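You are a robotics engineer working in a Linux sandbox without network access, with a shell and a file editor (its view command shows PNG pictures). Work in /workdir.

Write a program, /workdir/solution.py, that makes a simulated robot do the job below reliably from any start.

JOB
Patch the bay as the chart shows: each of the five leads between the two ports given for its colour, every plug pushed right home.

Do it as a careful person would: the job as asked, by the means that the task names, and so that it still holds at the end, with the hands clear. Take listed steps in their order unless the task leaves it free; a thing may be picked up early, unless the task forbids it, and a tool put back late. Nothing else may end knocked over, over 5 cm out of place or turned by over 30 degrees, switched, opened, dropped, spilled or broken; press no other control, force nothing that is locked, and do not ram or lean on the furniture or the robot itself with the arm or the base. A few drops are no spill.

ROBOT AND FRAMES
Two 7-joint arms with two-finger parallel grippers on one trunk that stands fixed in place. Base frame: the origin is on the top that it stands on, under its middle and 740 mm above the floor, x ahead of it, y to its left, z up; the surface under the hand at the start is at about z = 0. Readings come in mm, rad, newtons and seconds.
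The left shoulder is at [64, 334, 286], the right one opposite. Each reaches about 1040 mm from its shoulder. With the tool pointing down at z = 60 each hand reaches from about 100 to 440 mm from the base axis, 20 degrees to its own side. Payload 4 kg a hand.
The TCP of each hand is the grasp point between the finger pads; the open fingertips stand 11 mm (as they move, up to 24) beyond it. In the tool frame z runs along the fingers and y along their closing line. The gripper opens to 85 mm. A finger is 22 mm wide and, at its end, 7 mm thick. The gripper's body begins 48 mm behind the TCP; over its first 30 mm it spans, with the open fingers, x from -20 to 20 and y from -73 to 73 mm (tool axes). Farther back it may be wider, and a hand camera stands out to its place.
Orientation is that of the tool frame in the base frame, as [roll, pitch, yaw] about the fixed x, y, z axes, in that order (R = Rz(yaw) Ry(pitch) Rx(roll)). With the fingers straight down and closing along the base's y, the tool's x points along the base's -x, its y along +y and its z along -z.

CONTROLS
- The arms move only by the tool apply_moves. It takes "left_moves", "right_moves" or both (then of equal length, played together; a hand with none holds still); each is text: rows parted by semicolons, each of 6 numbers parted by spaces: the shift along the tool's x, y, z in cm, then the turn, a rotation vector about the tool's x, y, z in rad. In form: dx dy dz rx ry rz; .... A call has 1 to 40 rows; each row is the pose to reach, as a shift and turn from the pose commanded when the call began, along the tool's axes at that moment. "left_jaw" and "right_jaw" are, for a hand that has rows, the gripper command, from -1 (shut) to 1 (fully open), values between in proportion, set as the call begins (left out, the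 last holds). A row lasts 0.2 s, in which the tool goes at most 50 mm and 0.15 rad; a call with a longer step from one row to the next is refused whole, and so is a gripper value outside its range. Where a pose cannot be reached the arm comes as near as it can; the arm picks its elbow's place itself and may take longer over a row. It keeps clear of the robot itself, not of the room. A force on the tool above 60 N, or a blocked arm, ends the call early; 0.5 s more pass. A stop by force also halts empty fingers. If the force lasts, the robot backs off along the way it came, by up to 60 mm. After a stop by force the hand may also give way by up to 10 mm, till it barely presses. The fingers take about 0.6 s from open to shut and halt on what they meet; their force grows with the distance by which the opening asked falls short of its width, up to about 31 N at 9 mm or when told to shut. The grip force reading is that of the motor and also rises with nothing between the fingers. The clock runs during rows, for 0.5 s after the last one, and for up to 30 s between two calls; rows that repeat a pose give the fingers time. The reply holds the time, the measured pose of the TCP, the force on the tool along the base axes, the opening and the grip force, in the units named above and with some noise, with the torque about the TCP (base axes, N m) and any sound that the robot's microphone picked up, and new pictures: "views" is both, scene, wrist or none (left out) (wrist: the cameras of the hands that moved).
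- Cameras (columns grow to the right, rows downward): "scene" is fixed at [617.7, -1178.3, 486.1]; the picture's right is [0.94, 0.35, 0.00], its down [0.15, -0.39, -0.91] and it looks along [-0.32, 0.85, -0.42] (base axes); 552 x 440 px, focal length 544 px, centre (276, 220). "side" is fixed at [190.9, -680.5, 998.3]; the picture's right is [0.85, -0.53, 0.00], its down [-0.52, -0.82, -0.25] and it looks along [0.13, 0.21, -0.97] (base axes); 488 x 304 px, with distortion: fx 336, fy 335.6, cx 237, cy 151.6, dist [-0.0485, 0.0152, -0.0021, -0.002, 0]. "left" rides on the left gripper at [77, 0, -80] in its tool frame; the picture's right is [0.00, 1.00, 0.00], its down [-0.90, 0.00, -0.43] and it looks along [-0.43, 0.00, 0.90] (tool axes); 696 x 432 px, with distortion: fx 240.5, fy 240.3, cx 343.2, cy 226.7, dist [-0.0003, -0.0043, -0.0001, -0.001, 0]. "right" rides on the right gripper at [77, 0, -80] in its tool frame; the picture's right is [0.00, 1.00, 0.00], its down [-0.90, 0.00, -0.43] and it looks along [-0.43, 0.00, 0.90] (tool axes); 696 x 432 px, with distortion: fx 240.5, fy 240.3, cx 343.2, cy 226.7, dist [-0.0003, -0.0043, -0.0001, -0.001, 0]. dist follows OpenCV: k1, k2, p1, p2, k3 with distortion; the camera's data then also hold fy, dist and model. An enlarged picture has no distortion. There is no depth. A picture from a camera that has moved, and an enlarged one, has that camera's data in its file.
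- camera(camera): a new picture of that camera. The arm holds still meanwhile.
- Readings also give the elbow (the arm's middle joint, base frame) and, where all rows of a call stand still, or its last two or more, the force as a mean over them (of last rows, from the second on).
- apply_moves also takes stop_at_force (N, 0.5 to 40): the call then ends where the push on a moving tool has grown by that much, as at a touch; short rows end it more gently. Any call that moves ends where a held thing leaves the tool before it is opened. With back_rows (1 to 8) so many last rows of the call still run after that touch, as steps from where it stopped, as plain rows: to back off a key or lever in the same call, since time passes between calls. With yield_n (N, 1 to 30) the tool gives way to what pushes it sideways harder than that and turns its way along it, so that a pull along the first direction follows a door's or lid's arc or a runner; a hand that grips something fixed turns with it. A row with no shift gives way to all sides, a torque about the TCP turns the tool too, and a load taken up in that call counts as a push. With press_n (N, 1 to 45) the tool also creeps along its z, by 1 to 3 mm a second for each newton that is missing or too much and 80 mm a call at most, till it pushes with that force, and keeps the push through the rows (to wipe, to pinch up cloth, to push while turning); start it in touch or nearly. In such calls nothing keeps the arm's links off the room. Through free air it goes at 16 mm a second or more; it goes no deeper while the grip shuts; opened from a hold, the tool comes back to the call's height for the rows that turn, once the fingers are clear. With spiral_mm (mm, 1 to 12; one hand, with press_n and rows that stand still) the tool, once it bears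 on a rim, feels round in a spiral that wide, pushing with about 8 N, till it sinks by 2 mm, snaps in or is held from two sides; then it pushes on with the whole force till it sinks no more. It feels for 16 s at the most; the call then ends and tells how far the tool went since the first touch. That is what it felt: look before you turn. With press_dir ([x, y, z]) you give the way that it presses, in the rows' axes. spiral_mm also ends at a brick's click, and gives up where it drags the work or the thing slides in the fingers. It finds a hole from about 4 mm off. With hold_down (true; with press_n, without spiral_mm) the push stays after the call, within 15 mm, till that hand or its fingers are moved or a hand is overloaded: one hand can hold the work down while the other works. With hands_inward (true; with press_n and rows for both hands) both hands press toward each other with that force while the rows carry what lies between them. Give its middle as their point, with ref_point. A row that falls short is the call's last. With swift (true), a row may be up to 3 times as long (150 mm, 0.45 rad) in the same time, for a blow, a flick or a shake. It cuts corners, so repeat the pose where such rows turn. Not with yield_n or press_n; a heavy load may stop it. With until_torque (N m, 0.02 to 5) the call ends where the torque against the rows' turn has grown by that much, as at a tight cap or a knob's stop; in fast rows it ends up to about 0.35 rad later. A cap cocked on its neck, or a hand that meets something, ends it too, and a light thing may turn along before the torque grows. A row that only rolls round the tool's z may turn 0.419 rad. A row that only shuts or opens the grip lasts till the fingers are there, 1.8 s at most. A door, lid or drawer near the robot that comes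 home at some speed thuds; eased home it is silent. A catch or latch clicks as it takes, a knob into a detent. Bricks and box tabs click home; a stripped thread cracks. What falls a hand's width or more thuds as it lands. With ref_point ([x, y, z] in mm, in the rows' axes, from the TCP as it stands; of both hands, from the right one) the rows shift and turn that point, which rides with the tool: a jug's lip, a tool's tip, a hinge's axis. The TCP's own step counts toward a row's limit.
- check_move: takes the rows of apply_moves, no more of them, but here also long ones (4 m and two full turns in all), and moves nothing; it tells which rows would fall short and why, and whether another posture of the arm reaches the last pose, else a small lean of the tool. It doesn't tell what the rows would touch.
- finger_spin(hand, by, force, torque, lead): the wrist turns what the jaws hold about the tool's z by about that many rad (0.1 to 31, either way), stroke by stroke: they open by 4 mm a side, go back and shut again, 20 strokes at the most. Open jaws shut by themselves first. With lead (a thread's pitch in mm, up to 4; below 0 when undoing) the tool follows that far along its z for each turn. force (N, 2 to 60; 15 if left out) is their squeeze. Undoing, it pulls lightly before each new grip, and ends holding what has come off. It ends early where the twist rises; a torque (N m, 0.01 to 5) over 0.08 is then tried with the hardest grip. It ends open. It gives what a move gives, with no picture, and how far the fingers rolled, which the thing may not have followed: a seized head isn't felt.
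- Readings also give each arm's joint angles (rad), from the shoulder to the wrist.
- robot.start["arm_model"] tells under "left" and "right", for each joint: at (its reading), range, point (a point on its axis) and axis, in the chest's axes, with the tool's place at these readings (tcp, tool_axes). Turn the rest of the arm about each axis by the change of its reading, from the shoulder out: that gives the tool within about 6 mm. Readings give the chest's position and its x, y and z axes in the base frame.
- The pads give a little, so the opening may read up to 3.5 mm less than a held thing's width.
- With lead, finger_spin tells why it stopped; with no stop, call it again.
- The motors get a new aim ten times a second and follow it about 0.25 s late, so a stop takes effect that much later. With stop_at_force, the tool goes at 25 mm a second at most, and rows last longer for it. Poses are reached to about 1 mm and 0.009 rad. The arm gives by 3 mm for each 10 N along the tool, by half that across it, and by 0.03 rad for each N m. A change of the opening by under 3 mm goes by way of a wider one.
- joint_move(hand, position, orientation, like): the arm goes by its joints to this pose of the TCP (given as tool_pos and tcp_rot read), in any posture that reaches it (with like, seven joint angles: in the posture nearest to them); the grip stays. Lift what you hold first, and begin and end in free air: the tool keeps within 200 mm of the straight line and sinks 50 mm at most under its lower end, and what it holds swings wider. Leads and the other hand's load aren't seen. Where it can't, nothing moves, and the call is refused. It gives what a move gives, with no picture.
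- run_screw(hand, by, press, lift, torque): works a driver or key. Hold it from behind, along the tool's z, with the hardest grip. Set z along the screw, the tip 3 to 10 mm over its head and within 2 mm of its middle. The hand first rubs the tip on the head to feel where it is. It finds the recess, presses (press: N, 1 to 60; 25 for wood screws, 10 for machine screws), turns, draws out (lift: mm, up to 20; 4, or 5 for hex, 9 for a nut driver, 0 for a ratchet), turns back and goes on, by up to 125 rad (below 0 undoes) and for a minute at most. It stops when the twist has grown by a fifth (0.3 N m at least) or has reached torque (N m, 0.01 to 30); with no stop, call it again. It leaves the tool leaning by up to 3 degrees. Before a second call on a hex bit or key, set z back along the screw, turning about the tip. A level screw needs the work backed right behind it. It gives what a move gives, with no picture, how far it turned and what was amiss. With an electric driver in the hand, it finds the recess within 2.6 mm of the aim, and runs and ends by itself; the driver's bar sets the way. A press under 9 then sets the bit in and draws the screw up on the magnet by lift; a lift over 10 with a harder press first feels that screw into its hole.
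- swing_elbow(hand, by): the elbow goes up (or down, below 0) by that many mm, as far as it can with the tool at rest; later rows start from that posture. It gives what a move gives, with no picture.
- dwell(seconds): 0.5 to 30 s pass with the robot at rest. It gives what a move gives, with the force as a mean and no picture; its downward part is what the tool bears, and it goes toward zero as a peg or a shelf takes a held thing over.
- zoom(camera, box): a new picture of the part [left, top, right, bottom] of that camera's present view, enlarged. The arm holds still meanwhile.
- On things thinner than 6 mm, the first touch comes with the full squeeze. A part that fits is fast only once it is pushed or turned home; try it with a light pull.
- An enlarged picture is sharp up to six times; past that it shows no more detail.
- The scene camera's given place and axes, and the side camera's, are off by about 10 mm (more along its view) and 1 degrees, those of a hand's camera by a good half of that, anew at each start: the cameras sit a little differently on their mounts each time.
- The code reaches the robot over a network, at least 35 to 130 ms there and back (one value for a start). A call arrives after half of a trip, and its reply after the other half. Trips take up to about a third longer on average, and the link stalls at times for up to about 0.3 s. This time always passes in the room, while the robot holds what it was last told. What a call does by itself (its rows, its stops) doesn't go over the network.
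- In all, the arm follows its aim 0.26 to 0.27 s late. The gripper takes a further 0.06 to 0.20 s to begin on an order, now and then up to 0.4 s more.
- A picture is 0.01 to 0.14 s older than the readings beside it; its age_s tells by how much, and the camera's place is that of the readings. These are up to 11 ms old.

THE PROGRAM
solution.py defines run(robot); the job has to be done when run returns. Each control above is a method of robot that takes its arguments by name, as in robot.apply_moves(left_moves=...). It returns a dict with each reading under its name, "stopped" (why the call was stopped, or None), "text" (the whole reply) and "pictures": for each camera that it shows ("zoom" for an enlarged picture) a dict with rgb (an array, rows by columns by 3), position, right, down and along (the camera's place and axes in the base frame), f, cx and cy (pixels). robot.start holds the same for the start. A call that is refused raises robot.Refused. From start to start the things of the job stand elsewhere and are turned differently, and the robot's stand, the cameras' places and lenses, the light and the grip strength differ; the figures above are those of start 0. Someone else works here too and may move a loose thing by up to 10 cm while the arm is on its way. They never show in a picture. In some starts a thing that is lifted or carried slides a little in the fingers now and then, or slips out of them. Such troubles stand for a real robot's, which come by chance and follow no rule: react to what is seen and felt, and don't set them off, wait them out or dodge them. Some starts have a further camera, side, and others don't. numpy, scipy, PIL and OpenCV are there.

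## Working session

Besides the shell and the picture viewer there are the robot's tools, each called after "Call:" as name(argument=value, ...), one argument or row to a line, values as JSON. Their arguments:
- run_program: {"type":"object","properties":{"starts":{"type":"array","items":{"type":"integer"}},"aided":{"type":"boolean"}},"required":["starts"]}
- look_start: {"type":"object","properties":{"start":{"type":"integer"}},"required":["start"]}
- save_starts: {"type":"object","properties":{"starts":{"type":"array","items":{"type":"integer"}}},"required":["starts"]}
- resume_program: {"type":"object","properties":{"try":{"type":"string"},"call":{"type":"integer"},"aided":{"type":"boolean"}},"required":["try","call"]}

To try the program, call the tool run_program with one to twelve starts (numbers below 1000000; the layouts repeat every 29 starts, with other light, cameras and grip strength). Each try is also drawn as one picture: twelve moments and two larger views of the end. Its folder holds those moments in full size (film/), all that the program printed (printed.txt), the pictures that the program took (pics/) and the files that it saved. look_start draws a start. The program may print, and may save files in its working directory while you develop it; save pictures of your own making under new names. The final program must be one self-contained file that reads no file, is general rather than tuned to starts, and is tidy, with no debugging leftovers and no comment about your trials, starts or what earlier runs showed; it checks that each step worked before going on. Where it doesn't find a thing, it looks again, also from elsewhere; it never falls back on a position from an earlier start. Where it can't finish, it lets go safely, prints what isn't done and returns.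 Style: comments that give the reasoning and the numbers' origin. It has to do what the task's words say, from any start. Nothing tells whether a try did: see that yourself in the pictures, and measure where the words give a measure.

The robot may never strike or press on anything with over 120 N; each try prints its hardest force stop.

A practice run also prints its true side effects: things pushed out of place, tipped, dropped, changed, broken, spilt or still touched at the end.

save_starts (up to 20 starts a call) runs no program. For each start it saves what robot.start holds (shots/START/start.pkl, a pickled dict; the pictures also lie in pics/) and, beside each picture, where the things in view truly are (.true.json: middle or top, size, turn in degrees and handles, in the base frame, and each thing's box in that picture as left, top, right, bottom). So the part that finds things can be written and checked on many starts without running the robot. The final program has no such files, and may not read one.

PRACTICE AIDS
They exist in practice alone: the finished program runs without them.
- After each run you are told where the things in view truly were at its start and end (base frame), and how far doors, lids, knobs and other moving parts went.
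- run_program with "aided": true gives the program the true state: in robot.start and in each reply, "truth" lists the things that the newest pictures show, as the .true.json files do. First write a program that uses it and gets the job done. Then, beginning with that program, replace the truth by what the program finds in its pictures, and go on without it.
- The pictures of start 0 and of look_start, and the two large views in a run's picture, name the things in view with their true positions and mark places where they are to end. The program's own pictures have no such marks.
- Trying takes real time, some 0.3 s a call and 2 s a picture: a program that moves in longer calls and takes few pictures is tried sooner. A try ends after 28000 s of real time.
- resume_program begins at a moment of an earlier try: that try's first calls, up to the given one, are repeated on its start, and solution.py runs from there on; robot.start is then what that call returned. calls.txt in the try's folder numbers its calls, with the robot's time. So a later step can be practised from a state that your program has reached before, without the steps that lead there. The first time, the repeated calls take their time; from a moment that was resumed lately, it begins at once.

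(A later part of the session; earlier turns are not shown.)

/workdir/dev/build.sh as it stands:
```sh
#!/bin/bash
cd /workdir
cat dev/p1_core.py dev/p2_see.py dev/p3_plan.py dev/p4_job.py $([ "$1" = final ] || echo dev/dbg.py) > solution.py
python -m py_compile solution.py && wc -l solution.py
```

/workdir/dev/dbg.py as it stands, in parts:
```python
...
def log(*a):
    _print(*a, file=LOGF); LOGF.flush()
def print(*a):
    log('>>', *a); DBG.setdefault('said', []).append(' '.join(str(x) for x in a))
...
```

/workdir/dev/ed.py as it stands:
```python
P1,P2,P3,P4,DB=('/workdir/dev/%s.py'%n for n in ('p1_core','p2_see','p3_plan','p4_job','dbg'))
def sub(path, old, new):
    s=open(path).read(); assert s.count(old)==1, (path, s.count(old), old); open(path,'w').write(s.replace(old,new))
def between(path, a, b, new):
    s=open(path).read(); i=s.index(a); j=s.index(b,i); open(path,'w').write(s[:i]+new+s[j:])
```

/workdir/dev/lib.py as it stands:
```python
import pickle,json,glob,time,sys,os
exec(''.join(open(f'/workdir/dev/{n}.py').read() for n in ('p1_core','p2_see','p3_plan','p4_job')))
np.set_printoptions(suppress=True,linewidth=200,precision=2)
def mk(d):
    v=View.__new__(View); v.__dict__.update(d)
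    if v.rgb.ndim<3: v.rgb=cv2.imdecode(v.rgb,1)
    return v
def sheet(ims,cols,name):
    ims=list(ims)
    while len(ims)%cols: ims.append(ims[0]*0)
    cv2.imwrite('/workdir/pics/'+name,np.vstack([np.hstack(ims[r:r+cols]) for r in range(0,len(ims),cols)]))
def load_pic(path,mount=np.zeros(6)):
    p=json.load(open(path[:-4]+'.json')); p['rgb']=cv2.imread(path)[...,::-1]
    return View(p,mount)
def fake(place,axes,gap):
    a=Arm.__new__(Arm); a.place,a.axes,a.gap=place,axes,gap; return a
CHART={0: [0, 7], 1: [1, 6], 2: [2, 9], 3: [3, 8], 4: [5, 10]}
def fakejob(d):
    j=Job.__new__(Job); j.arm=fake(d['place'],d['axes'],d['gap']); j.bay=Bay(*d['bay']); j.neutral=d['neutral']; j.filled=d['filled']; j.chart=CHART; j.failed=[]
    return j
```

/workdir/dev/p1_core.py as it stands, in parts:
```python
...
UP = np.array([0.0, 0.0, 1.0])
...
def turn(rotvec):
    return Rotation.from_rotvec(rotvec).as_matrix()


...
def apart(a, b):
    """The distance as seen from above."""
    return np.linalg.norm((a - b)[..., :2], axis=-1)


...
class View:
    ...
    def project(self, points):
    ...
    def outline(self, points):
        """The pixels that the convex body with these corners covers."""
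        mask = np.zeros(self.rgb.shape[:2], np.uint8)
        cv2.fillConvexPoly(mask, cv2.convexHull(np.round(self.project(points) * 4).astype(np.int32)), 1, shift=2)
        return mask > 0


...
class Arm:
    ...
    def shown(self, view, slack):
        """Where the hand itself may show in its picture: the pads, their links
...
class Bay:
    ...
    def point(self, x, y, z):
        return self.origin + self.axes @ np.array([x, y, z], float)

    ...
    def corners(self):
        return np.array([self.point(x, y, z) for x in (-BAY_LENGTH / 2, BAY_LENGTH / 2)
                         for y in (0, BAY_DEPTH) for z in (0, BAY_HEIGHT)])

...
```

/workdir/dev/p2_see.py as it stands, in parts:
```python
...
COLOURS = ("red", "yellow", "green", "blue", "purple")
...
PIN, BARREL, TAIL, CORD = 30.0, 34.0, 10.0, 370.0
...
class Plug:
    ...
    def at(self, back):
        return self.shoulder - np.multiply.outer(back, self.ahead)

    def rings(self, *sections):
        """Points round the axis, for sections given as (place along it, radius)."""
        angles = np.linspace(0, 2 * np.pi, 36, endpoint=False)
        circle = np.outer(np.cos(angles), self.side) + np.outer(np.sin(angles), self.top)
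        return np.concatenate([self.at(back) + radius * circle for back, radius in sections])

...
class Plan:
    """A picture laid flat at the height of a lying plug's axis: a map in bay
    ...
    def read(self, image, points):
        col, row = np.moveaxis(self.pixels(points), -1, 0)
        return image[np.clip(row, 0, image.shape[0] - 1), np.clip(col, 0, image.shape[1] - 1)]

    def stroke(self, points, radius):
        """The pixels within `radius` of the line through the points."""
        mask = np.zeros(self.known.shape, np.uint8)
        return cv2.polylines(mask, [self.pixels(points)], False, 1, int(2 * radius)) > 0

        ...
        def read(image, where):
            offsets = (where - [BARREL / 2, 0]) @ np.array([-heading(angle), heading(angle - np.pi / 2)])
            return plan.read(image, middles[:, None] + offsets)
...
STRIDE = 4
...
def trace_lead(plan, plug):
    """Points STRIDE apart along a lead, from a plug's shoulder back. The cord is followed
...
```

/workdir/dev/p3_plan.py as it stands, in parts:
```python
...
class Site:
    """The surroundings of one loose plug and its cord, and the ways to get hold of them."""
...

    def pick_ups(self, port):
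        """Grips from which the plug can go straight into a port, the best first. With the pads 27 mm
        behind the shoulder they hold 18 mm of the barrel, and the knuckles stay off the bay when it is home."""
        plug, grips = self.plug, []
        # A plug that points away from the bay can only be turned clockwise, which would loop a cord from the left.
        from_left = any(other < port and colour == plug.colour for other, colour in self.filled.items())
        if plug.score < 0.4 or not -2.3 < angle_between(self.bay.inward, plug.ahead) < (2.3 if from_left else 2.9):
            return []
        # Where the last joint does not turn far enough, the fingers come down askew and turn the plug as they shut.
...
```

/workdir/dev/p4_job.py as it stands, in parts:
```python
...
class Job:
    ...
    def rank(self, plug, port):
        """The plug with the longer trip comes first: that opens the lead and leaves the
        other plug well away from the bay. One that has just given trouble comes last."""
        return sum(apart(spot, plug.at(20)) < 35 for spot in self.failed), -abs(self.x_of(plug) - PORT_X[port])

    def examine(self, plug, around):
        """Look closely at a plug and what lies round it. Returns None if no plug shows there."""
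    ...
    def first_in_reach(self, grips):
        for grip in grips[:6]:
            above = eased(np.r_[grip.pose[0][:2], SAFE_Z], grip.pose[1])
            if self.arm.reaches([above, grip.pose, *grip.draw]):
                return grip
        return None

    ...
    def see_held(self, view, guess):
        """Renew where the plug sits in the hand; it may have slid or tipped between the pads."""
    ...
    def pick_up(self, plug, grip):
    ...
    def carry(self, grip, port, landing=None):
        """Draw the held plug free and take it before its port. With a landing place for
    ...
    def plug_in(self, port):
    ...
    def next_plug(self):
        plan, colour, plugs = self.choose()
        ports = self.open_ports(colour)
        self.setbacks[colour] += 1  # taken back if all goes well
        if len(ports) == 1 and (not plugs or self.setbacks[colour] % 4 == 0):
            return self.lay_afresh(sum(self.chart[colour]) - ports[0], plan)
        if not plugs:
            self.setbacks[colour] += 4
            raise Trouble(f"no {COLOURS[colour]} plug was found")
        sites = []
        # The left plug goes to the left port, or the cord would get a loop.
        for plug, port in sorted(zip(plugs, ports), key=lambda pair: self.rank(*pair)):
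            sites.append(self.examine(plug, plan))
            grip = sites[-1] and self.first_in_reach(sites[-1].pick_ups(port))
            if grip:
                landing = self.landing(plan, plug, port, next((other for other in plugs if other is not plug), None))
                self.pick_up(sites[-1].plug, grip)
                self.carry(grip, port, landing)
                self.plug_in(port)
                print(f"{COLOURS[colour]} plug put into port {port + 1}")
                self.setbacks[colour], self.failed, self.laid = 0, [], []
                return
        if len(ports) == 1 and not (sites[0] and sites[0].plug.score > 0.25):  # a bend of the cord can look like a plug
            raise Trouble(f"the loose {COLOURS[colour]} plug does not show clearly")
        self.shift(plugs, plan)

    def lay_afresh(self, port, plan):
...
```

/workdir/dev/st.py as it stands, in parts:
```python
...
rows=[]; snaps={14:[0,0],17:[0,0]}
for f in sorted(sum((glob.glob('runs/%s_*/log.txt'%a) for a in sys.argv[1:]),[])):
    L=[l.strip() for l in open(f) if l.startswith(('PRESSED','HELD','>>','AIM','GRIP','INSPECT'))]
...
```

View /workdir/pics/a.png

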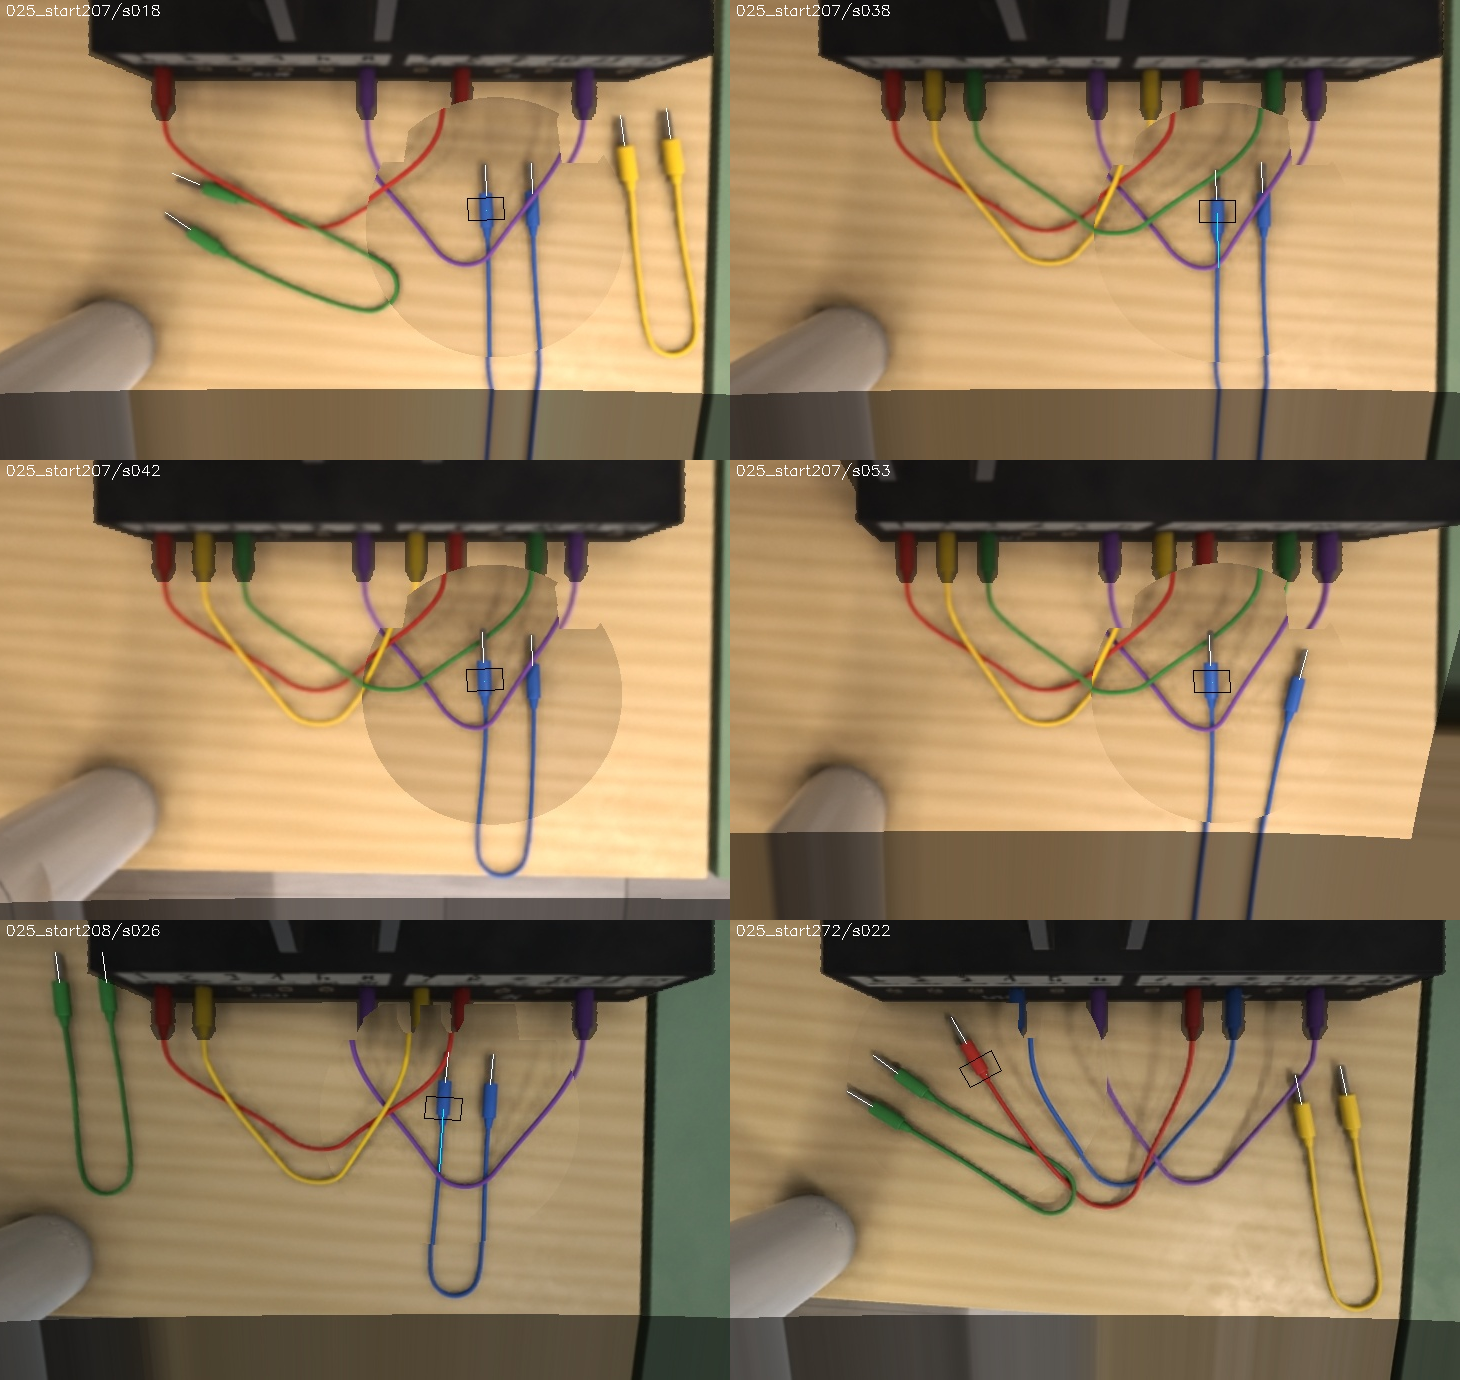

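```bash
cd /workdir; cat > dev/t28.py <<'EOF'
import sys; sys.path.insert(0,'/workdir/dev')
from lib import *
num=lambda s:np.array([float(x) for x in s.split()])
for run in sys.argv[1:]:
    L=open(run+'/log.txt').read().split('\n'); sv=lk=None
    for i,l in enumerate(L):
        m=re.match(r'MAP (\d+) (\w+)',l)
        if m:
            if m[2]=='survey': sv=int(m[1])
            else: lk=int(m[1])
        if l.startswith('GRIP [') and L[i-1].startswith(('EXAMINE','   out of')):
            ex=next(x for x in L[i::-1] if x.startswith('EXAMINE'))
            m=re.match(r'EXAMINE (\w+) \[(.*?)\] hd (\S+)',ex)
            if not m: continue
            out=next(x for x in L[i:] if x.startswith('>>'))
            if 'moving' in out: continue
            lift=any(x=='LIFT' for x in L[i+1:i+3])
            d=pickle.load(open(f'{run}/d{sv:03d}_survey.pkl','rb'))
            if len(d['filled'])<2: continue
            j=fakejob(d); hidden=None
            v=mk(d['view']); hidden=j.arm.shown(v,2)|v.outline(j.bay.corners())
            around=Plan(v,j.bay,j.neutral,hidden)
            d=pickle.load(open(f'{run}/d{lk:03d}_look.pkl','rb')); j=fakejob(d); v=mk(d['view']); hidden=j.arm.shown(v,2)|v.outline(j.bay.corners())
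            plan=Plan(v,j.bay,j.neutral,hidden,around); c=COLOURS.index(m[1])
            strung=np.isin(plan.labels,[k for k in j.filled.values() if k!=c])
            plug=Plug(c,j.bay.point(*num(m[2])),turn(UP*np.radians(float(m[3])))@j.bay.inward)
            path=trace_lead(plan,plug); g=j.bay.point(*num(re.match(r'GRIP \[(.*?)\]',l)[1])); back=apart(g,plug.shoulder)
            cr=np.flatnonzero(plan.read(strung,path))*STRIDE-back; cr=cr[cr>0]
            if len(cr) or 'put into' not in out: print(run[-12:],lk,m[1],'LIFT' if lift else '    ','second' if c in j.filled.values() else 'first ','cross',cr[:1].round(),'drawn' if l.count('[')>3 else '','|',out[3:40],flush=True)
EOF
ls -d runs/0{18,19,20,21,23,24,25}_* | wc -l; (python dev/t28.py runs/018_* runs/023_* runs/020_* > /tmp/a.txt 2>&1 &  python dev/t28.py runs/024_* runs/025_* runs/021_* > /tmp/b.txt 2>&1; wait); cat /tmp/a.txt /tmp/b.txt | sed 's/\[/ /; s/\]/ /' | awk '{print}' | sort -k4,4 -k7,7n | cut -c1-110
```

```text
52
018_start138 10 purple      first  cross  84.   | purple plug put into port 11
023_start168 10 red      first  cross  136.   | red plug put into port 8
023_start181 10 purple      first  cross  92.   | purple plug put into port 11
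018_start118 14 red      second cross  92.   | red plug put into port 8
018_start138 14 purple      second cross  149.   | purple plug put into port 6
023_start181 14 purple      second cross  100.   | purple plug put into port 6
025_start272 22 red      second cross     | the hand does not hold the red plug b
025_start207 38 blue LIFT first  cross    drawn | the lead could not be taken all the w
025_start207 42 blue LIFT first  cross     | the lead could not be taken all the w
025_start207 46 blue LIFT first  cross     | the lead could not be taken all the w
023_start166 26 green LIFT first  cross  37.   | the lead could not be taken all the w
023_start160 26 green LIFT first  cross  38.   | the lead could not be taken all the w
024_start187 34 blue LIFT first  cross  40.   | the lead could not be taken all the w
024_start243 36 red LIFT first  cross  40.  drawn | the lead could not be taken all the w
018_start120 18 blue LIFT first  cross  43.   | the lead could not be taken all the w
024_start187 38 blue LIFT first  cross  44.   | the lead could not be taken all the w
024_start214 40 red LIFT first  cross  44.  drawn | the lead could not be taken all the w
025_start208 29 blue LIFT first  cross  44.   | blue plug put into port 9
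024_start243 42 red LIFT first  cross  45.   | the lead could not be taken all the w
025_start207 18 blue LIFT first  cross  45.   | the lead could not be taken all the w
023_start166 29 green LIFT first  cross  46.   | the lead could not be taken all the w
024_start243 39 red LIFT first  cross  46.   | the lead could not be taken all the w
025_start207 53 blue LIFT first  cross  46.   | the lead could not be taken all the w
018_start120 29 blue LIFT first  cross  48.   | blue plug put into port 4
023_start166 18 blue LIFT first  cross  48.   | blue plug put into port 4
025_start211 18 blue LIFT first  cross  48.   | blue plug put into port 4
023_start160 29 green LIFT first  cross  52.   | green plug put into port 10
025_start217 10 purple LIFT first  cross  52.   | purple plug put into port 11
018_start126 10 blue LIFT first  cross  56.   | blue plug put into port 4
025_start203 26 purple LIFT first  cross  56.   | purple plug put into port 11
025_start213 10 blue LIFT first  cross  56.   | blue plug put into port 4
018_start118 18 blue LIFT first  cross  60.   | blue plug put into port 4
025_start205 18 blue LIFT first  cross  60.   | blue plug put into port 4
025_start209 10 purple LIFT first  cross  60.   | purple plug put into port 11
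025_start212 26 blue LIFT first  cross  64.   | blue plug put into port 4
025_start208 26 blue LIFT first  cross  65.  drawn | the lead could not be taken all the w
023_start166 32 green LIFT first  cross  67.   | green plug put into port 10
018_start125 26 blue LIFT first  cross  68.   | blue plug put into port 4
023_start160 18 blue LIFT first  cross  80.   | blue plug put into port 4
024_start190 22 blue LIFT first  cross  80.   | blue plug put into port 4
018_start135 26 yellow LIFT first  cross  92.   | yellow plug put into port 2
023_start169 18 blue LIFT first  cross  92.   | blue plug put into port 4
023_start185 10 purple LIFT first  cross  92.   | purple plug put into port 11
024_start214 17 purple LIFT first  cross  92.   | purple plug put into port 11
024_start243 10 purple LIFT first  cross  92.   | purple plug put into port 11
025_start272 10 purple LIFT first  cross  92.   | purple plug put into port 11
023_start172 18 blue LIFT first  cross  100.   | blue plug put into port 4
023_start163 18 blue LIFT first  cross  116.   | blue plug put into port 4
```

```bash
cd /workdir; cat dev/t26.py; python dev/t26.py 025_start272/d023
```

```text
import sys; sys.path.insert(0,'/workdir/dev')
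from lib import *
ims=[]
for a in sys.argv[1:]:
    d=pickle.load(open(glob.glob('/workdir/runs/'+a+'*.pkl')[0],'rb')); v=mk(d['view']); j=fakejob(d); j.arm.gap=14
    j.see_held(v,Plug(*d['guess'])); p=j.held_plug(); im=v.rgb[...,::-1].copy()
    for pts in (p.rings((0,7),(BARREL,7)),p.rings((-PIN,3.2),(0,3.2))):
        cv2.polylines(im,[cv2.convexHull(v.project(pts).astype(np.int32))],True,(0,255,0),1)
    ims.append(im)
sheet(ims,2,'a.png')Traceback (most recent call last):
  File "/workdir/dev/t26.py", line 6, in <module>
    j.see_held(v,Plug(*d['guess'])); p=j.held_plug(); im=v.rgb[...,::-1].copy()
    ~~~~~~~~~~^^^^^^^^^^^^^^^^^^^^^
  File "<string>", line 1294, in see_held
lib.Trouble: the hand does not hold the red plug by its barrel
```

```bash
cd /workdir; cat > dev/t29.py <<'EOF'
import sys; sys.path.insert(0,'/workdir/dev')
from lib import *
ims=[]
_f=fit_plug; R={}
def fit_plug(*a): R['p']=_f(*a); return R['p']
import lib; lib.fit_plug=fit_plug
for a in sys.argv[1:]:
    d=pickle.load(open(glob.glob('/workdir/runs/'+a+'*.pkl')[0],'rb')); v=mk(d['view']); j=fakejob(d)
    try: j.see_held(v,Plug(*d['guess']))
    except Trouble as t: print(t)
    p=R['p']; im=v.rgb[...,::-1].copy(); print(p.score, j.arm.axes.T@(p.shoulder-j.arm.place), j.arm.axes.T@p.ahead, (p.at(BARREL)-j.arm.place)@j.arm.axes[:,0])
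    for q,col in ((p,(0,255,0)),(Plug(*d['guess']),(255,255,0))):
      for pts in (q.rings((0,7),(BARREL,7)),q.rings((-PIN,3.2),(0,3.2))):
        cv2.polylines(im,[cv2.convexHull(v.project(pts).astype(np.int32))],True,col,1)
    ims.append(im)
sheet(ims,min(2,len(ims)),'a.png')
EOF
python dev/t29.py 025_start272/d023
```

```text
the hand does not hold the red plug by its barrel
0.7466666666666667 [-34.07   0.08  36.05] [-0.97  0.02  0.26] -1.232855019665126
```

View /workdir/pics/a.png

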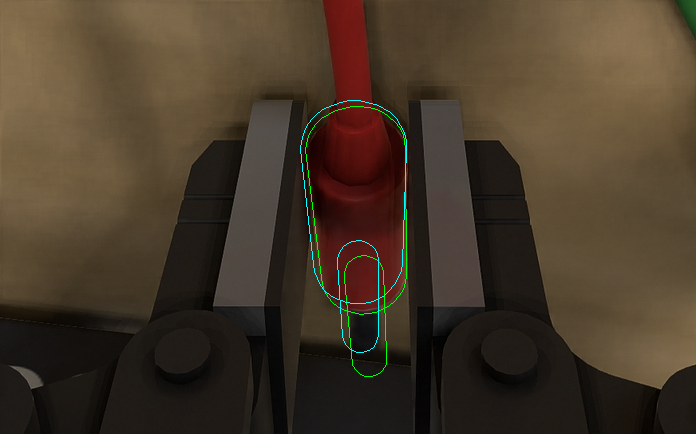

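```bash
cd /workdir; python - <<'EOF'
import sys; sys.path.insert(0,'dev')
from ed import *
sub(P3,'''    def pick_ups(self, port):''','''    def is_hooked(self):
        """Whether a finished lead crosses within 30 mm of the plug's tail. The cord stays level
        that far when the plug is lifted, so that lead would ride up on it until it is taut."""
        stretch = self.path[int(BARREL / STRIDE):int((BARREL + TAIL + 30) / STRIDE) + 1]
        return np.sum(self.strung & self.plan.stroke(stretch, 3)) > 12

    def pick_ups(self, port):''')
between(P4,'''        sites = []
        # The left plug''','''        if len(ports) == 1 and not (sites[0]''','''        # The left plug goes to the left port, or the cord would get a loop.
        for plug, port in sorted(zip(plugs, ports), key=lambda pair: self.rank(*pair)):
            site = self.examine(plug, plan)
            grip = site and self.first_in_reach(site.pick_ups(port))
            if not grip:
                continue
            landing = self.landing(plan, plug, port, next((other for other in plugs if other is not plug), None))
            if landing is not None and site.is_hooked() and self.setbacks[colour] < 5:  # only as a last resort
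                continue
            self.pick_up(site.plug, grip)
            self.carry(grip, port, landing)
            self.plug_in(port)
            print(f"{COLOURS[colour]} plug put into port {port + 1}")
            self.setbacks[colour], self.failed, self.laid = 0, [], []
            return
''')
sub(P4,'''        if len(ports) == 1 and not (sites[0] and sites[0].plug.score > 0.25):  # a bend of the cord can look like a plug''',
'''        if len(ports) == 1 and not (site and site.plug.score > 0.25):  # a bend of the cord can look like a plug''')
s=open('dev/t28.py').read()
s=s.replace("            if len(cr) or 'put into' not in out: print(","            st=Site.__new__(Site); st.plan,st.path,st.strung=plan,path,strung\n            if lift and (len(cr) or st.is_hooked() or 'put into' not in out): print('HOOK' if st.is_hooked() else '----','back %.0f'%back,")
open('dev/t28.py','w').write(s)
EOF
sed -n '/def next_plug/,/def lay_afresh/p' dev/p4_job.py; (python dev/t28.py runs/018_* runs/023_* runs/020_* > /tmp/a.txt 2>&1 &  python dev/t28.py runs/024_* runs/025_* runs/021_* > /tmp/b.txt 2>&1; wait); cat /tmp/a.txt /tmp/b.txt | sed 's/\[/ /; s/\]/ /' | sort -k10,10n | cut -c1-110 | head -34
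```

```text
    def next_plug(self):
        plan, colour, plugs = self.choose()
        ports = self.open_ports(colour)
        self.setbacks[colour] += 1  # taken back if all goes well
        if len(ports) == 1 and (not plugs or self.setbacks[colour] % 4 == 0):
            return self.lay_afresh(sum(self.chart[colour]) - ports[0], plan)
        if not plugs:
            self.setbacks[colour] += 4
            raise Trouble(f"no {COLOURS[colour]} plug was found")
        # The left plug goes to the left port, or the cord would get a loop.
        for plug, port in sorted(zip(plugs, ports), key=lambda pair: self.rank(*pair)):
            site = self.examine(plug, plan)
            grip = site and self.first_in_reach(site.pick_ups(port))
            if not grip:
                continue
            landing = self.landing(plan, plug, port, next((other for other in plugs if other is not plug), None))
            if landing is not None and site.is_hooked() and self.setbacks[colour] < 5:  # only as a last resort
                continue
            self.pick_up(site.plug, grip)
            self.carry(grip, port, landing)
            self.plug_in(port)
            print(f"{COLOURS[colour]} plug put into port {port + 1}")
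            self.setbacks[colour], self.failed, self.laid = 0, [], []
            return
        if len(ports) == 1 and not (site and site.plug.score > 0.25):  # a bend of the cord can look like a plug
            raise Trouble(f"the loose {COLOURS[colour]} plug does not show clearly")
        self.shift(plugs, plan)

    def lay_afresh(self, port, plan):
---- back 18 025_start207 42 blue LIFT first  cross     | the lead could not be taken all the w
---- back 24 025_start207 46 blue LIFT first  cross     | the lead could not be taken all the w
HOOK back 12 025_start207 38 blue LIFT first  cross    drawn | the lead could not be taken all the w
HOOK back 15 023_start166 26 green LIFT first  cross  37.   | the lead could not be taken all the w
HOOK back 18 023_start160 26 green LIFT first  cross  38.   | the lead could not be taken all the w
HOOK back 24 024_start187 34 blue LIFT first  cross  40.   | the lead could not be taken all the w
HOOK back 24 024_start243 36 red LIFT first  cross  40.  drawn | the lead could not be taken all the w
HOOK back 21 018_start120 18 blue LIFT first  cross  43.   | the lead could not be taken all the w
HOOK back 24 024_start187 38 blue LIFT first  cross  44.   | the lead could not be taken all the w
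HOOK back 24 024_start214 40 red LIFT first  cross  44.  drawn | the lead could not be taken all the w
HOOK back 24 025_start208 29 blue LIFT first  cross  44.   | blue plug put into port 9
HOOK back 15 024_start243 42 red LIFT first  cross  45.   | the lead could not be taken all the w
HOOK back 15 025_start207 18 blue LIFT first  cross  45.   | the lead could not be taken all the w
HOOK back 18 023_start166 29 green LIFT first  cross  46.   | the lead could not be taken all the w
HOOK back 18 024_start243 39 red LIFT first  cross  46.   | the lead could not be taken all the w
HOOK back 18 025_start207 53 blue LIFT first  cross  46.   | the lead could not be taken all the w
HOOK back 24 018_start120 29 blue LIFT first  cross  48.   | blue plug put into port 4
HOOK back 24 023_start166 18 blue LIFT first  cross  48.   | blue plug put into port 4
HOOK back 24 025_start211 18 blue LIFT first  cross  48.   | blue plug put into port 4
---- back 24 023_start160 29 green LIFT first  cross  52.   | green plug put into port 10
---- back 24 025_start217 10 purple LIFT first  cross  52.   | purple plug put into port 11
---- back 24 018_start126 10 blue LIFT first  cross  56.   | blue plug put into port 4
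---- back 24 025_start203 26 purple LIFT first  cross  56.   | purple plug put into port 11
---- back 24 025_start213 10 blue LIFT first  cross  56.   | blue plug put into port 4
---- back 24 018_start118 18 blue LIFT first  cross  60.   | blue plug put into port 4
---- back 24 025_start205 18 blue LIFT first  cross  60.   | blue plug put into port 4
---- back 24 025_start209 10 purple LIFT first  cross  60.   | purple plug put into port 11
---- back 24 025_start212 26 blue LIFT first  cross  64.   | blue plug put into port 4
---- back 27 025_start208 26 blue LIFT first  cross  65.  drawn | the lead could not be taken all the w
---- back 9 023_start166 32 green LIFT first  cross  67.   | green plug put into port 10
---- back 24 018_start125 26 blue LIFT first  cross  68.   | blue plug put into port 4
---- back 24 023_start160 18 blue LIFT first  cross  80.   | blue plug put into port 4
---- back 24 024_start190 22 blue LIFT first  cross  80.   | blue plug put into port 4
---- back 24 018_start135 26 yellow LIFT first  cross  92.   | yellow plug put into port 2
```

```bash
cd /workdir; dev/build.sh
```

```text
1703 solution.py
```

Call:
run_program(
  starts=[236,224,218,240,237,265,220,222,225,231],
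)

```text
start 236: the program ran to its end; ended at 876 s after 249 calls; force stops 0; side effects: none; picture: runs/026_start236/film.png
truly, at the start (base frame, mm): red patch lead middle [233.0, -425.0, 4.0]; red plug middle [319.0, -330.0, 7.0], turned -51.0 degrees; red plug middle [348.0, -366.0, 7.0], turned -53.0 degrees; yellow patch lead middle [517.0, -662.0, 3.0]; yellow plug middle [571.0, -545.0, 7.0], turned -35.0 degrees; yellow plug middle [608.0, -571.0, 7.0], turned -35.0 degrees; green patch lead middle [165.0, -417.0, 5.0]; green plug middle [208.0, -294.0, 7.0], turned -28.0 degrees; green plug middle [248.0, -319.0, 7.0], turned -30.0 degrees; blue patch lead middle [371.0, -595.0, 3.0]; blue plug middle [437.0, -484.0, 7.0], turned -41.0 degrees; blue plug middle [471.0, -514.0, 7.0], turned -41.0 degrees; purple patch lead middle [303.0, -510.0, 3.0]; purple plug middle [373.0, -401.0, 7.0], turned -43.0 degrees; purple plug middle [407.0, -432.0, 7.0], turned -43.0 degrees; patch bay middle [489.0, -291.0, 44.0], turned -43.0 degrees
truly, at the end (base frame, mm): red patch lead middle [325.0, -356.0, 20.0]; red plug middle [295.0, -191.0, 40.0], turned -43.0 degrees; red plug middle [491.0, -378.0, 40.0], turned -44.0 degrees; yellow patch lead middle [314.0, -367.0, 20.0]; yellow plug middle [321.0, -217.0, 40.0], turned -43.0 degrees; yellow plug middle [464.0, -352.0, 40.0], turned -44.0 degrees; green patch lead middle [377.0, -407.0, 24.0]; green plug middle [348.0, -242.0, 40.0], turned -43.0 degrees; green plug middle [545.0, -428.0, 40.0], turned -44.0 degrees; blue patch lead middle [371.0, -420.0, 18.0]; blue plug middle [375.0, -267.0, 40.0], turned -43.0 degrees; blue plug middle [518.0, -403.0, 40.0], turned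 -44.0 degrees; purple patch lead middle [427.0, -473.0, 21.0]; purple plug middle [429.0, -319.0, 40.0], turned -43.0 degrees; purple plug middle [572.0, -454.0, 40.0], turned -44.0 degrees; patch bay middle [489.0, -290.0, 44.0], turned -44.0 degrees
moving a blue plug | done: all ten plugs are home

start 224: the program ran to its end; ended at 937 s after 274 calls; force stops 0; side effects: none; picture: runs/026_start224/film.png
truly, at the start (base frame, mm): red patch lead middle [218.0, -486.0, 3.0]; red plug middle [289.0, -378.0, 7.0], turned -44.0 degrees; red plug middle [322.0, -410.0, 7.0], turned -44.0 degrees; yellow patch lead middle [460.0, -669.0, 3.0]; yellow plug middle [544.0, -570.0, 7.0], turned -51.0 degrees; yellow plug middle [573.0, -606.0, 7.0], turned -51.0 degrees; green patch lead middle [180.0, -375.0, 3.0]; green plug middle [235.0, -259.0, 7.0], turned -36.0 degrees; green plug middle [272.0, -285.0, 7.0], turned -36.0 degrees; blue patch lead middle [410.0, -572.0, 3.0]; blue plug middle [481.0, -465.0, 7.0], turned -44.0 degrees; blue plug middle [514.0, -496.0, 7.0], turned -44.0 degrees; purple patch lead middle [302.0, -515.0, 3.0]; purple plug middle [377.0, -410.0, 7.0], turned -46.0 degrees; purple plug middle [409.0, -443.0, 7.0], turned -46.0 degrees; patch chart middle [685.0, -228.0, 166.0], turned -47.0 degrees
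truly, at the end (base frame, mm): red patch lead middle [300.0, -342.0, 21.0]; red plug middle [276.0, -176.0, 40.0], turned -45.0 degrees; red plug middle [464.0, -371.0, 40.0], turned -47.0 degrees; yellow patch lead middle [287.0, -352.0, 21.0]; yellow plug middle [302.0, -202.0, 40.0], turned -46.0 degrees; yellow plug middle [439.0, -344.0, 40.0], turned -46.0 degrees; green patch lead middle [349.0, -392.0, 23.0]; green plug middle [515.0, -424.0, 40.0], turned -46.0 degrees; green plug middle [328.0, -229.0, 40.0], turned 134.0 degrees; blue patch lead middle [347.0, -410.0, 31.0]; blue plug middle [490.0, -398.0, 40.0], turned 135.0 degrees; blue plug middle [353.0, -256.0, 40.0], turned -46.0 degrees; purple patch lead middle [391.0, -459.0, 20.0]; purple plug middle [405.0, -309.0, 40.0], turned -46.0 degrees; purple plug middle [541.0, -451.0, 40.0], turned -46.0 degrees; patch bay middle [466.0, -283.0, 44.0], turned -46.0 degrees
moving a blue plug | moving a green plug | moving a blue plug | moving a blue plug | done: all ten plugs are home

start 218: the program ran to its end; ended at 848 s after 250 calls; force stops 0; side effects: none; picture: runs/026_start218/film.png
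truly, at the start (base frame, mm): red patch lead middle [228.0, -462.0, 3.0]; red plug middle [307.0, -361.0, 7.0], turned -48.0 degrees; red plug middle [338.0, -395.0, 7.0], turned -48.0 degrees; yellow patch lead middle [399.0, -651.0, 3.0]; yellow plug middle [491.0, -560.0, 7.0], turned -56.0 degrees; yellow plug middle [517.0, -598.0, 7.0], turned -56.0 degrees; green patch lead middle [201.0, -371.0, 3.0]; green plug middle [254.0, -254.0, 7.0], turned -35.0 degrees; green plug middle [292.0, -280.0, 7.0], turned -35.0 degrees; blue patch lead middle [358.0, -551.0, 3.0]; blue plug middle [445.0, -458.0, 7.0], turned -52.0 degrees; blue plug middle [475.0, -494.0, 7.0], turned -54.0 degrees; purple patch lead middle [301.0, -483.0, 3.0]; purple plug middle [398.0, -392.0, 7.0], turned -53.0 degrees; purple plug middle [416.0, -435.0, 7.0], turned -58.0 degrees; patch bay middle [489.0, -309.0, 44.0], turned -43.0 degrees
truly, at the end (base frame, mm): red patch lead middle [326.0, -373.0, 21.0]; red plug middle [296.0, -208.0, 40.0], turned -43.0 degrees; red plug middle [491.0, -395.0, 40.0], turned -44.0 degrees; yellow patch lead middle [314.0, -384.0, 21.0]; yellow plug middle [322.0, -234.0, 40.0], turned -44.0 degrees; yellow plug middle [465.0, -370.0, 40.0], turned -44.0 degrees; green patch lead middle [379.0, -426.0, 25.0]; green plug middle [349.0, -259.0, 40.0], turned -43.0 degrees; green plug middle [545.0, -447.0, 40.0], turned -44.0 degrees; blue patch lead middle [368.0, -436.0, 19.0]; blue plug middle [376.0, -285.0, 40.0], turned -43.0 degrees; blue plug middle [518.0, -421.0, 40.0], turned -44.0 degrees; purple patch lead middle [421.0, -487.0, 20.0]; purple plug middle [429.0, -336.0, 40.0], turned -43.0 degrees; purple plug middle [571.0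, -472.0, 40.0], turned -44.0 degrees; patch bay middle [490.0, -308.0, 44.0], turned -44.0 degrees
moving a green plug | done: all ten plugs are home

start 240: the program ran to its end; ended at 872 s after 246 calls; force stops 0; side effects: none; picture: runs/026_start240/film.png
truly, at the start (base frame, mm): red patch lead middle [270.0, -443.0, 3.0]; red plug middle [340.0, -332.0, 7.0], turned -37.0 degrees; red plug middle [370.0, -366.0, 7.0], turned -43.0 degrees; yellow patch lead middle [463.0, -629.0, 3.0]; yellow plug middle [545.0, -530.0, 7.0], turned -50.0 degrees; yellow plug middle [575.0, -565.0, 7.0], turned -50.0 degrees; green patch lead middle [174.0, -413.0, 3.0]; green plug middle [194.0, -286.0, 7.0], turned -20.0 degrees; green plug middle [238.0, -301.0, 7.0], turned -20.0 degrees; blue patch lead middle [400.0, -578.0, 3.0]; blue plug middle [465.0, -467.0, 7.0], turned -41.0 degrees; blue plug middle [500.0, -497.0, 7.0], turned -41.0 degrees; purple patch lead middle [324.0, -496.0, 3.0]; purple plug middle [400.0, -393.0, 7.0], turned -46.0 degrees; purple plug middle [433.0, -425.0, 7.0], turned -49.0 degrees; patch bay middle [483.0, -286.0, 44.0], turned -45.0 degrees
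truly, at the end (base frame, mm): red patch lead middle [317.0, -345.0, 21.0]; red plug middle [292.0, -181.0, 40.0], turned -45.0 degrees; red plug middle [483.0, -372.0, 40.0], turned -46.0 degrees; yellow patch lead middle [305.0, -356.0, 24.0]; yellow plug middle [318.0, -207.0, 40.0], turned -45.0 degrees; yellow plug middle [457.0, -346.0, 40.0], turned -45.0 degrees; green patch lead middle [369.0, -401.0, 29.0]; green plug middle [344.0, -233.0, 40.0], turned -45.0 degrees; green plug middle [535.0, -425.0, 40.0], turned -46.0 degrees; blue patch lead middle [363.0, -411.0, 23.0]; blue plug middle [509.0, -399.0, 40.0], turned 135.0 degrees; blue plug middle [370.0, -259.0, 40.0], turned -45.0 degrees; purple patch lead middle [410.0, -462.0, 20.0]; purple plug middle [423.0, -312.0, 40.0], turned -45.0 degrees; purple plug middle [561.0, -451.0, 40.0], turned -46.0 degrees; patch bay middle [484.0, -285.0, 44.0], turned -45.0 degrees
moving a blue plug | done: all ten plugs are home

start 237: the program ran to its end; ended at 858 s after 252 calls; force stops 0; side effects: none; picture: runs/026_start237/film.png
truly, at the start (base frame, mm): red patch lead middle [269.0, -443.0, 3.0]; red plug middle [342.0, -336.0, 7.0], turned -44.0 degrees; red plug middle [374.0, -368.0, 7.0], turned -44.0 degrees; yellow patch lead middle [536.0, -698.0, 3.0]; yellow plug middle [554.0, -570.0, 7.0], turned -18.0 degrees; yellow plug middle [598.0, -584.0, 7.0], turned -18.0 degrees; green patch lead middle [201.0, -261.0, 3.0]; green plug middle [261.0, -146.0, 7.0], turned -38.0 degrees; green plug middle [297.0, -174.0, 7.0], turned -38.0 degrees; blue patch lead middle [392.0, -585.0, 3.0]; blue plug middle [469.0, -482.0, 7.0], turned -47.0 degrees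; blue plug middle [501.0, -516.0, 7.0], turned -47.0 degrees; purple patch lead middle [301.0, -535.0, 3.0]; purple plug middle [381.0, -434.0, 7.0], turned -49.0 degrees; purple plug middle [412.0, -468.0, 7.0], turned -49.0 degrees; patch chart middle [655.0, -193.0, 166.0], turned -42.0 degrees
truly, at the end (base frame, mm): red patch lead middle [366.0, -408.0, 21.0]; red plug middle [335.0, -243.0, 40.0], turned -43.0 degrees; red plug middle [530.0, -430.0, 40.0], turned -44.0 degrees; yellow patch lead middle [353.0, -419.0, 20.0]; yellow plug middle [361.0, -269.0, 40.0], turned -44.0 degrees; yellow plug middle [504.0, -405.0, 40.0], turned -44.0 degrees; green patch lead middle [415.0, -460.0, 27.0]; green plug middle [388.0, -294.0, 40.0], turned -43.0 degrees; green plug middle [584.0, -481.0, 40.0], turned -44.0 degrees; blue patch lead middle [410.0, -472.0, 20.0]; blue plug middle [415.0, -320.0, 40.0], turned -44.0 degrees; blue plug middle [557.0, -456.0, 40.0], turned -44.0 degrees; purple patch lead middle [460.0, -522.0, 19.0]; purple plug middle [468.0, -371.0, 40.0], turned -43.0 degrees; purple plug middle [610.0, -507.0, 40.0], turned -44.0 degrees; patch bay middle [529.0, -343.0, 44.0], turned -44.0 degrees
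lead could not be taken all way | done: all ten plugs are home

start 265: the program ran to its end; ended at 887 s after 263 calls; force stops 0; side effects: none; picture: runs/026_start265/film.png
truly, at the start (base frame, mm): red patch lead middle [233.0, -425.0, 4.0]; red plug middle [319.0, -330.0, 7.0], turned -51.0 degrees; red plug middle [348.0, -366.0, 7.0], turned -53.0 degrees; yellow patch lead middle [517.0, -662.0, 3.0]; yellow plug middle [571.0, -545.0, 7.0], turned -35.0 degrees; yellow plug middle [608.0, -571.0, 7.0], turned -35.0 degrees; green patch lead middle [165.0, -417.0, 5.0]; green plug middle [208.0, -294.0, 7.0], turned -28.0 degrees; green plug middle [248.0, -319.0, 7.0], turned -30.0 degrees; blue patch lead middle [371.0, -595.0, 3.0]; blue plug middle [437.0, -484.0, 7.0], turned -41.0 degrees; blue plug middle [471.0, -514.0, 7.0], turned -41.0 degrees; purple patch lead middle [303.0, -510.0, 3.0]; purple plug middle [373.0, -401.0, 7.0], turned -43.0 degrees; purple plug middle [407.0, -432.0, 7.0], turned -43.0 degrees; patch bay middle [489.0, -291.0, 44.0], turned -43.0 degrees
truly, at the end (base frame, mm): red patch lead middle [326.0, -355.0, 21.0]; red plug middle [295.0, -190.0, 40.0], turned -43.0 degrees; red plug middle [491.0, -377.0, 40.0], turned -44.0 degrees; yellow patch lead middle [313.0, -366.0, 20.0]; yellow plug middle [322.0, -216.0, 40.0], turned -43.0 degrees; yellow plug middle [464.0, -352.0, 40.0], turned -44.0 degrees; green patch lead middle [380.0, -407.0, 26.0]; green plug middle [544.0, -428.0, 40.0], turned 136.0 degrees; green plug middle [349.0, -241.0, 40.0], turned 137.0 degrees; blue patch lead middle [369.0, -419.0, 19.0]; blue plug middle [375.0, -267.0, 40.0], turned -44.0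 degrees; blue plug middle [518.0, -403.0, 40.0], turned -44.0 degrees; purple patch lead middle [423.0, -471.0, 21.0]; purple plug middle [429.0, -318.0, 40.0], turned -43.0 degrees; purple plug middle [571.0, -454.0, 40.0], turned -44.0 degrees; patch bay middle [489.0, -290.0, 44.0], turned -44.0 degrees
moving a blue plug | moving a green plug | moving a green plug | done: all ten plugs are home

start 220: the program ran to its end; ended at 873 s after 241 calls; force stops 0; side effects: none; picture: runs/026_start220/film.png
truly, at the start (base frame, mm): red patch lead middle [257.0, -529.0, 3.0]; red plug middle [327.0, -420.0, 7.0], turned -43.0 degrees; red plug middle [361.0, -452.0, 7.0], turned -43.0 degrees; yellow patch lead middle [455.0, -645.0, 6.0]; yellow plug middle [574.0, -603.0, 7.0], turned -77.0 degrees; yellow plug middle [586.0, -644.0, 7.0], turned -83.0 degrees; green patch lead middle [210.0, -380.0, 3.0]; green plug middle [246.0, -257.0, 7.0], turned -26.0 degrees; green plug middle [287.0, -277.0, 7.0], turned -26.0 degrees; blue patch lead middle [423.0, -636.0, 4.0]; blue plug middle [486.0, -531.0, 7.0], turned -45.0 degrees; blue plug middle [526.0, -550.0, 7.0], turned -45.0 degrees; purple patch lead middle [363.0, -590.0, 3.0]; purple plug middle [406.0, -469.0, 7.0], turned -30.0 degrees; purple plug middle [446.0, -492.0, 7.0], turned -30.0 degrees; patch bay middle [508.0, -320.0, 44.0], turned -43.0 degrees
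truly, at the end (base frame, mm): red patch lead middle [345.0, -379.0, 21.0]; red plug middle [317.0, -215.0, 40.0], turned -44.0 degrees; red plug middle [511.0, -403.0, 40.0], turned -45.0 degrees; yellow patch lead middle [334.0, -391.0, 21.0]; yellow plug middle [343.0, -241.0, 40.0], turned -44.0 degrees; yellow plug middle [485.0, -378.0, 40.0], turned -44.0 degrees; green patch lead middle [398.0, -432.0, 22.0]; green plug middle [370.0, -266.0, 40.0], turned -44.0 degrees; green plug middle [564.0, -455.0, 40.0], turned -45.0 degrees; blue patch lead middle [394.0, -445.0, 26.0]; blue plug middle [538.0, -429.0, 40.0], turned 137.0 degrees; blue plug middle [397.0, -292.0, 40.0], turned -44.0 degrees; purple patch lead middle [434.0, -488.0, 21.0]; purple plug middle [450.0, -344.0, 40.0], turned -44.0 degrees; purple plug middle [591.0, -481.0, 40.0], turned -44.0 degrees; patch bay middle [510.0, -316.0, 44.0], turned -44.0 degrees
moving a blue plug | done: all ten plugs are home

start 222: the program ran to its end; ended at 874 s after 228 calls; force stops 0; side effects: none; picture: runs/026_start222/film.png
truly, at the start (base frame, mm): red patch lead middle [205.0, -406.0, 3.0]; red plug middle [311.0, -332.0, 7.0], turned -65.0 degrees; red plug middle [330.0, -373.0, 7.0], turned -65.0 degrees; yellow patch lead middle [418.0, -608.0, 3.0]; yellow plug middle [523.0, -533.0, 7.0], turned -65.0 degrees; yellow plug middle [543.0, -575.0, 7.0], turned -65.0 degrees; green patch lead middle [199.0, -216.0, 3.0]; green plug middle [279.0, -115.0, 7.0], turned -49.0 degrees; green plug middle [309.0, -149.0, 7.0], turned -49.0 degrees; blue patch lead middle [366.0, -545.0, 3.0]; blue plug middle [460.0, -458.0, 7.0], turned -54.0 degrees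; blue plug middle [486.0, -497.0, 7.0], turned -59.0 degrees; purple patch lead middle [286.0, -536.0, 4.0]; purple plug middle [367.0, -435.0, 7.0], turned -46.0 degrees; purple plug middle [390.0, -464.0, 7.0], turned -47.0 degrees; patch chart middle [636.0, -183.0, 166.0], turned -43.0 degrees
truly, at the end (base frame, mm): red patch lead middle [362.0, -400.0, 21.0]; red plug middle [340.0, -233.0, 40.0], turned -46.0 degrees; red plug middle [525.0, -430.0, 40.0], turned -47.0 degrees; yellow patch lead middle [349.0, -410.0, 20.0]; yellow plug middle [365.0, -260.0, 40.0], turned -47.0 degrees; yellow plug middle [500.0, -403.0, 40.0], turned -47.0 degrees; green patch lead middle [410.0, -454.0, 27.0]; green plug middle [391.0, -287.0, 40.0], turned -46.0 degrees; green plug middle [576.0, -484.0, 40.0], turned -47.0 degrees; blue patch lead middle [401.0, -464.0, 19.0]; blue plug middle [416.0, -314.0, 40.0], turned -46.0 degrees; blue plug middle [551.0, -457.0, 40.0], turned -47.0 degrees; purple patch lead middle [450.0, -517.0, 20.0]; purple plug middle [467.0, -367.0, 40.0], turned -46.0 degrees; purple plug middle [602.0, -511.0, 40.0], turned -47.0 degrees; patch bay middle [529.0, -343.0, 44.0], turned -47.0 degrees
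done: all ten plugs are home

start 225: the program ran to its end; ended at 739 s after 227 calls; force stops 0; side effects: none; picture: runs/026_start225/film.png
truly, at the start (base frame, mm): red patch lead middle [268.0, -491.0, 5.0]; red plug middle [294.0, -369.0, 7.0], turned -22.0 degrees; red plug middle [325.0, -374.0, 7.0], turned -19.0 degrees; yellow patch lead middle [449.0, -714.0, 3.0]; yellow plug middle [476.0, -588.0, 7.0], turned -22.0 degrees; yellow plug middle [518.0, -605.0, 7.0], turned -22.0 degrees; green patch lead middle [201.0, -367.0, 3.0]; green plug middle [221.0, -240.0, 7.0], turned -19.0 degrees; green plug middle [264.0, -255.0, 7.0], turned -19.0 degrees; blue patch lead middle [339.0, -584.0, 3.0]; blue plug middle [416.0, -481.0, 7.0], turned -47.0 degrees; blue plug middle [447.0, -514.0, 7.0], turned -47.0 degrees; purple patch lead middle [314.0, -508.0, 3.0]; purple plug middle [390.0, -398.0, 7.0], turned -43.0 degrees; purple plug middle [414.0, -436.0, 7.0], turned -39.0 degrees; patch bay middle [506.0, -333.0, 44.0], turned -45.0 degrees
truly, at the end (base frame, mm): red patch lead middle [341.0, -394.0, 23.0]; red plug middle [315.0, -228.0, 40.0], turned -44.0 degrees; red plug middle [506.0, -419.0, 40.0], turned -45.0 degrees; yellow patch lead middle [329.0, -404.0, 21.0]; yellow plug middle [341.0, -254.0, 40.0], turned -45.0 degrees; yellow plug middle [480.0, -393.0, 40.0], turned -45.0 degrees; green patch lead middle [392.0, -447.0, 29.0]; green plug middle [367.0, -280.0, 40.0], turned -44.0 degrees; green plug middle [559.0, -471.0, 40.0], turned -45.0 degrees; blue patch lead middle [395.0, -466.0, 21.0]; blue plug middle [393.0, -306.0, 40.0], turned -44.0 degrees; blue plug middle [533.0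, -445.0, 40.0], turned -45.0 degrees; purple patch lead middle [429.0, -496.0, 22.0]; purple plug middle [445.0, -358.0, 40.0], turned -45.0 degrees; purple plug middle [585.0, -497.0, 40.0], turned -46.0 degrees; patch bay middle [507.0, -331.0, 44.0], turned -45.0 degrees
done: all ten plugs are home

start 231: the program ran to its end; ended at 823 s after 229 calls; force stops 0; side effects: none; picture: runs/026_start231/film.png
truly, at the start (base frame, mm): red patch lead middle [285.0, -488.0, 3.0]; red plug middle [350.0, -372.0, 7.0], turned -38.0 degrees; red plug middle [377.0, -404.0, 7.0], turned -37.0 degrees; yellow patch lead middle [549.0, -706.0, 3.0]; yellow plug middle [609.0, -592.0, 7.0], turned -38.0 degrees; yellow plug middle [645.0, -620.0, 7.0], turned -38.0 degrees; green patch lead middle [237.0, -423.0, 3.0]; green plug middle [292.0, -307.0, 7.0], turned -36.0 degrees; green plug middle [329.0, -334.0, 7.0], turned -36.0 degrees; blue patch lead middle [363.0, -619.0, 3.0]; blue plug middle [449.0, -523.0, 7.0], turned -52.0 degrees; blue plug middle [478.0, -560.0, 7.0], turned -52.0 degrees; purple patch lead middle [330.0, -513.0, 7.0]; purple plug middle [405.0, -417.0, 7.0], turned 145.0 degrees; purple plug middle [436.0, -441.0, 7.0], turned 121.0 degrees; patch bay middle [549.0, -358.0, 44.0], turned -44.0 degrees
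truly, at the end (base frame, mm): red patch lead middle [384.0, -418.0, 29.0]; red plug middle [358.0, -252.0, 40.0], turned -44.0 degrees; red plug middle [550.0, -443.0, 40.0], turned -45.0 degrees; yellow patch lead middle [372.0, -429.0, 29.0]; yellow plug middle [384.0, -278.0, 40.0], turned -44.0 degrees; yellow plug middle [524.0, -417.0, 40.0], turned -44.0 degrees; green patch lead middle [438.0, -474.0, 36.0]; green plug middle [411.0, -305.0, 40.0], turned -44.0 degrees; green plug middle [603.0, -495.0, 40.0], turned -45.0 degrees; blue patch lead middle [426.0, -481.0, 21.0]; blue plug middle [437.0, -330.0, 40.0], turned -44.0 degrees; blue plug middle [577.0, -469.0, 40.0], turned -45.0 degrees; purple patch lead middle [478.0, -511.0, 29.0]; purple plug middle [489.0, -382.0, 40.0], turned -46.0 degrees; purple plug middle [629.0, -521.0, 40.0], turned 135.0 degrees; patch bay middle [551.0, -356.0, 44.0], turned -45.0 degrees
done: all ten plugs are home
```

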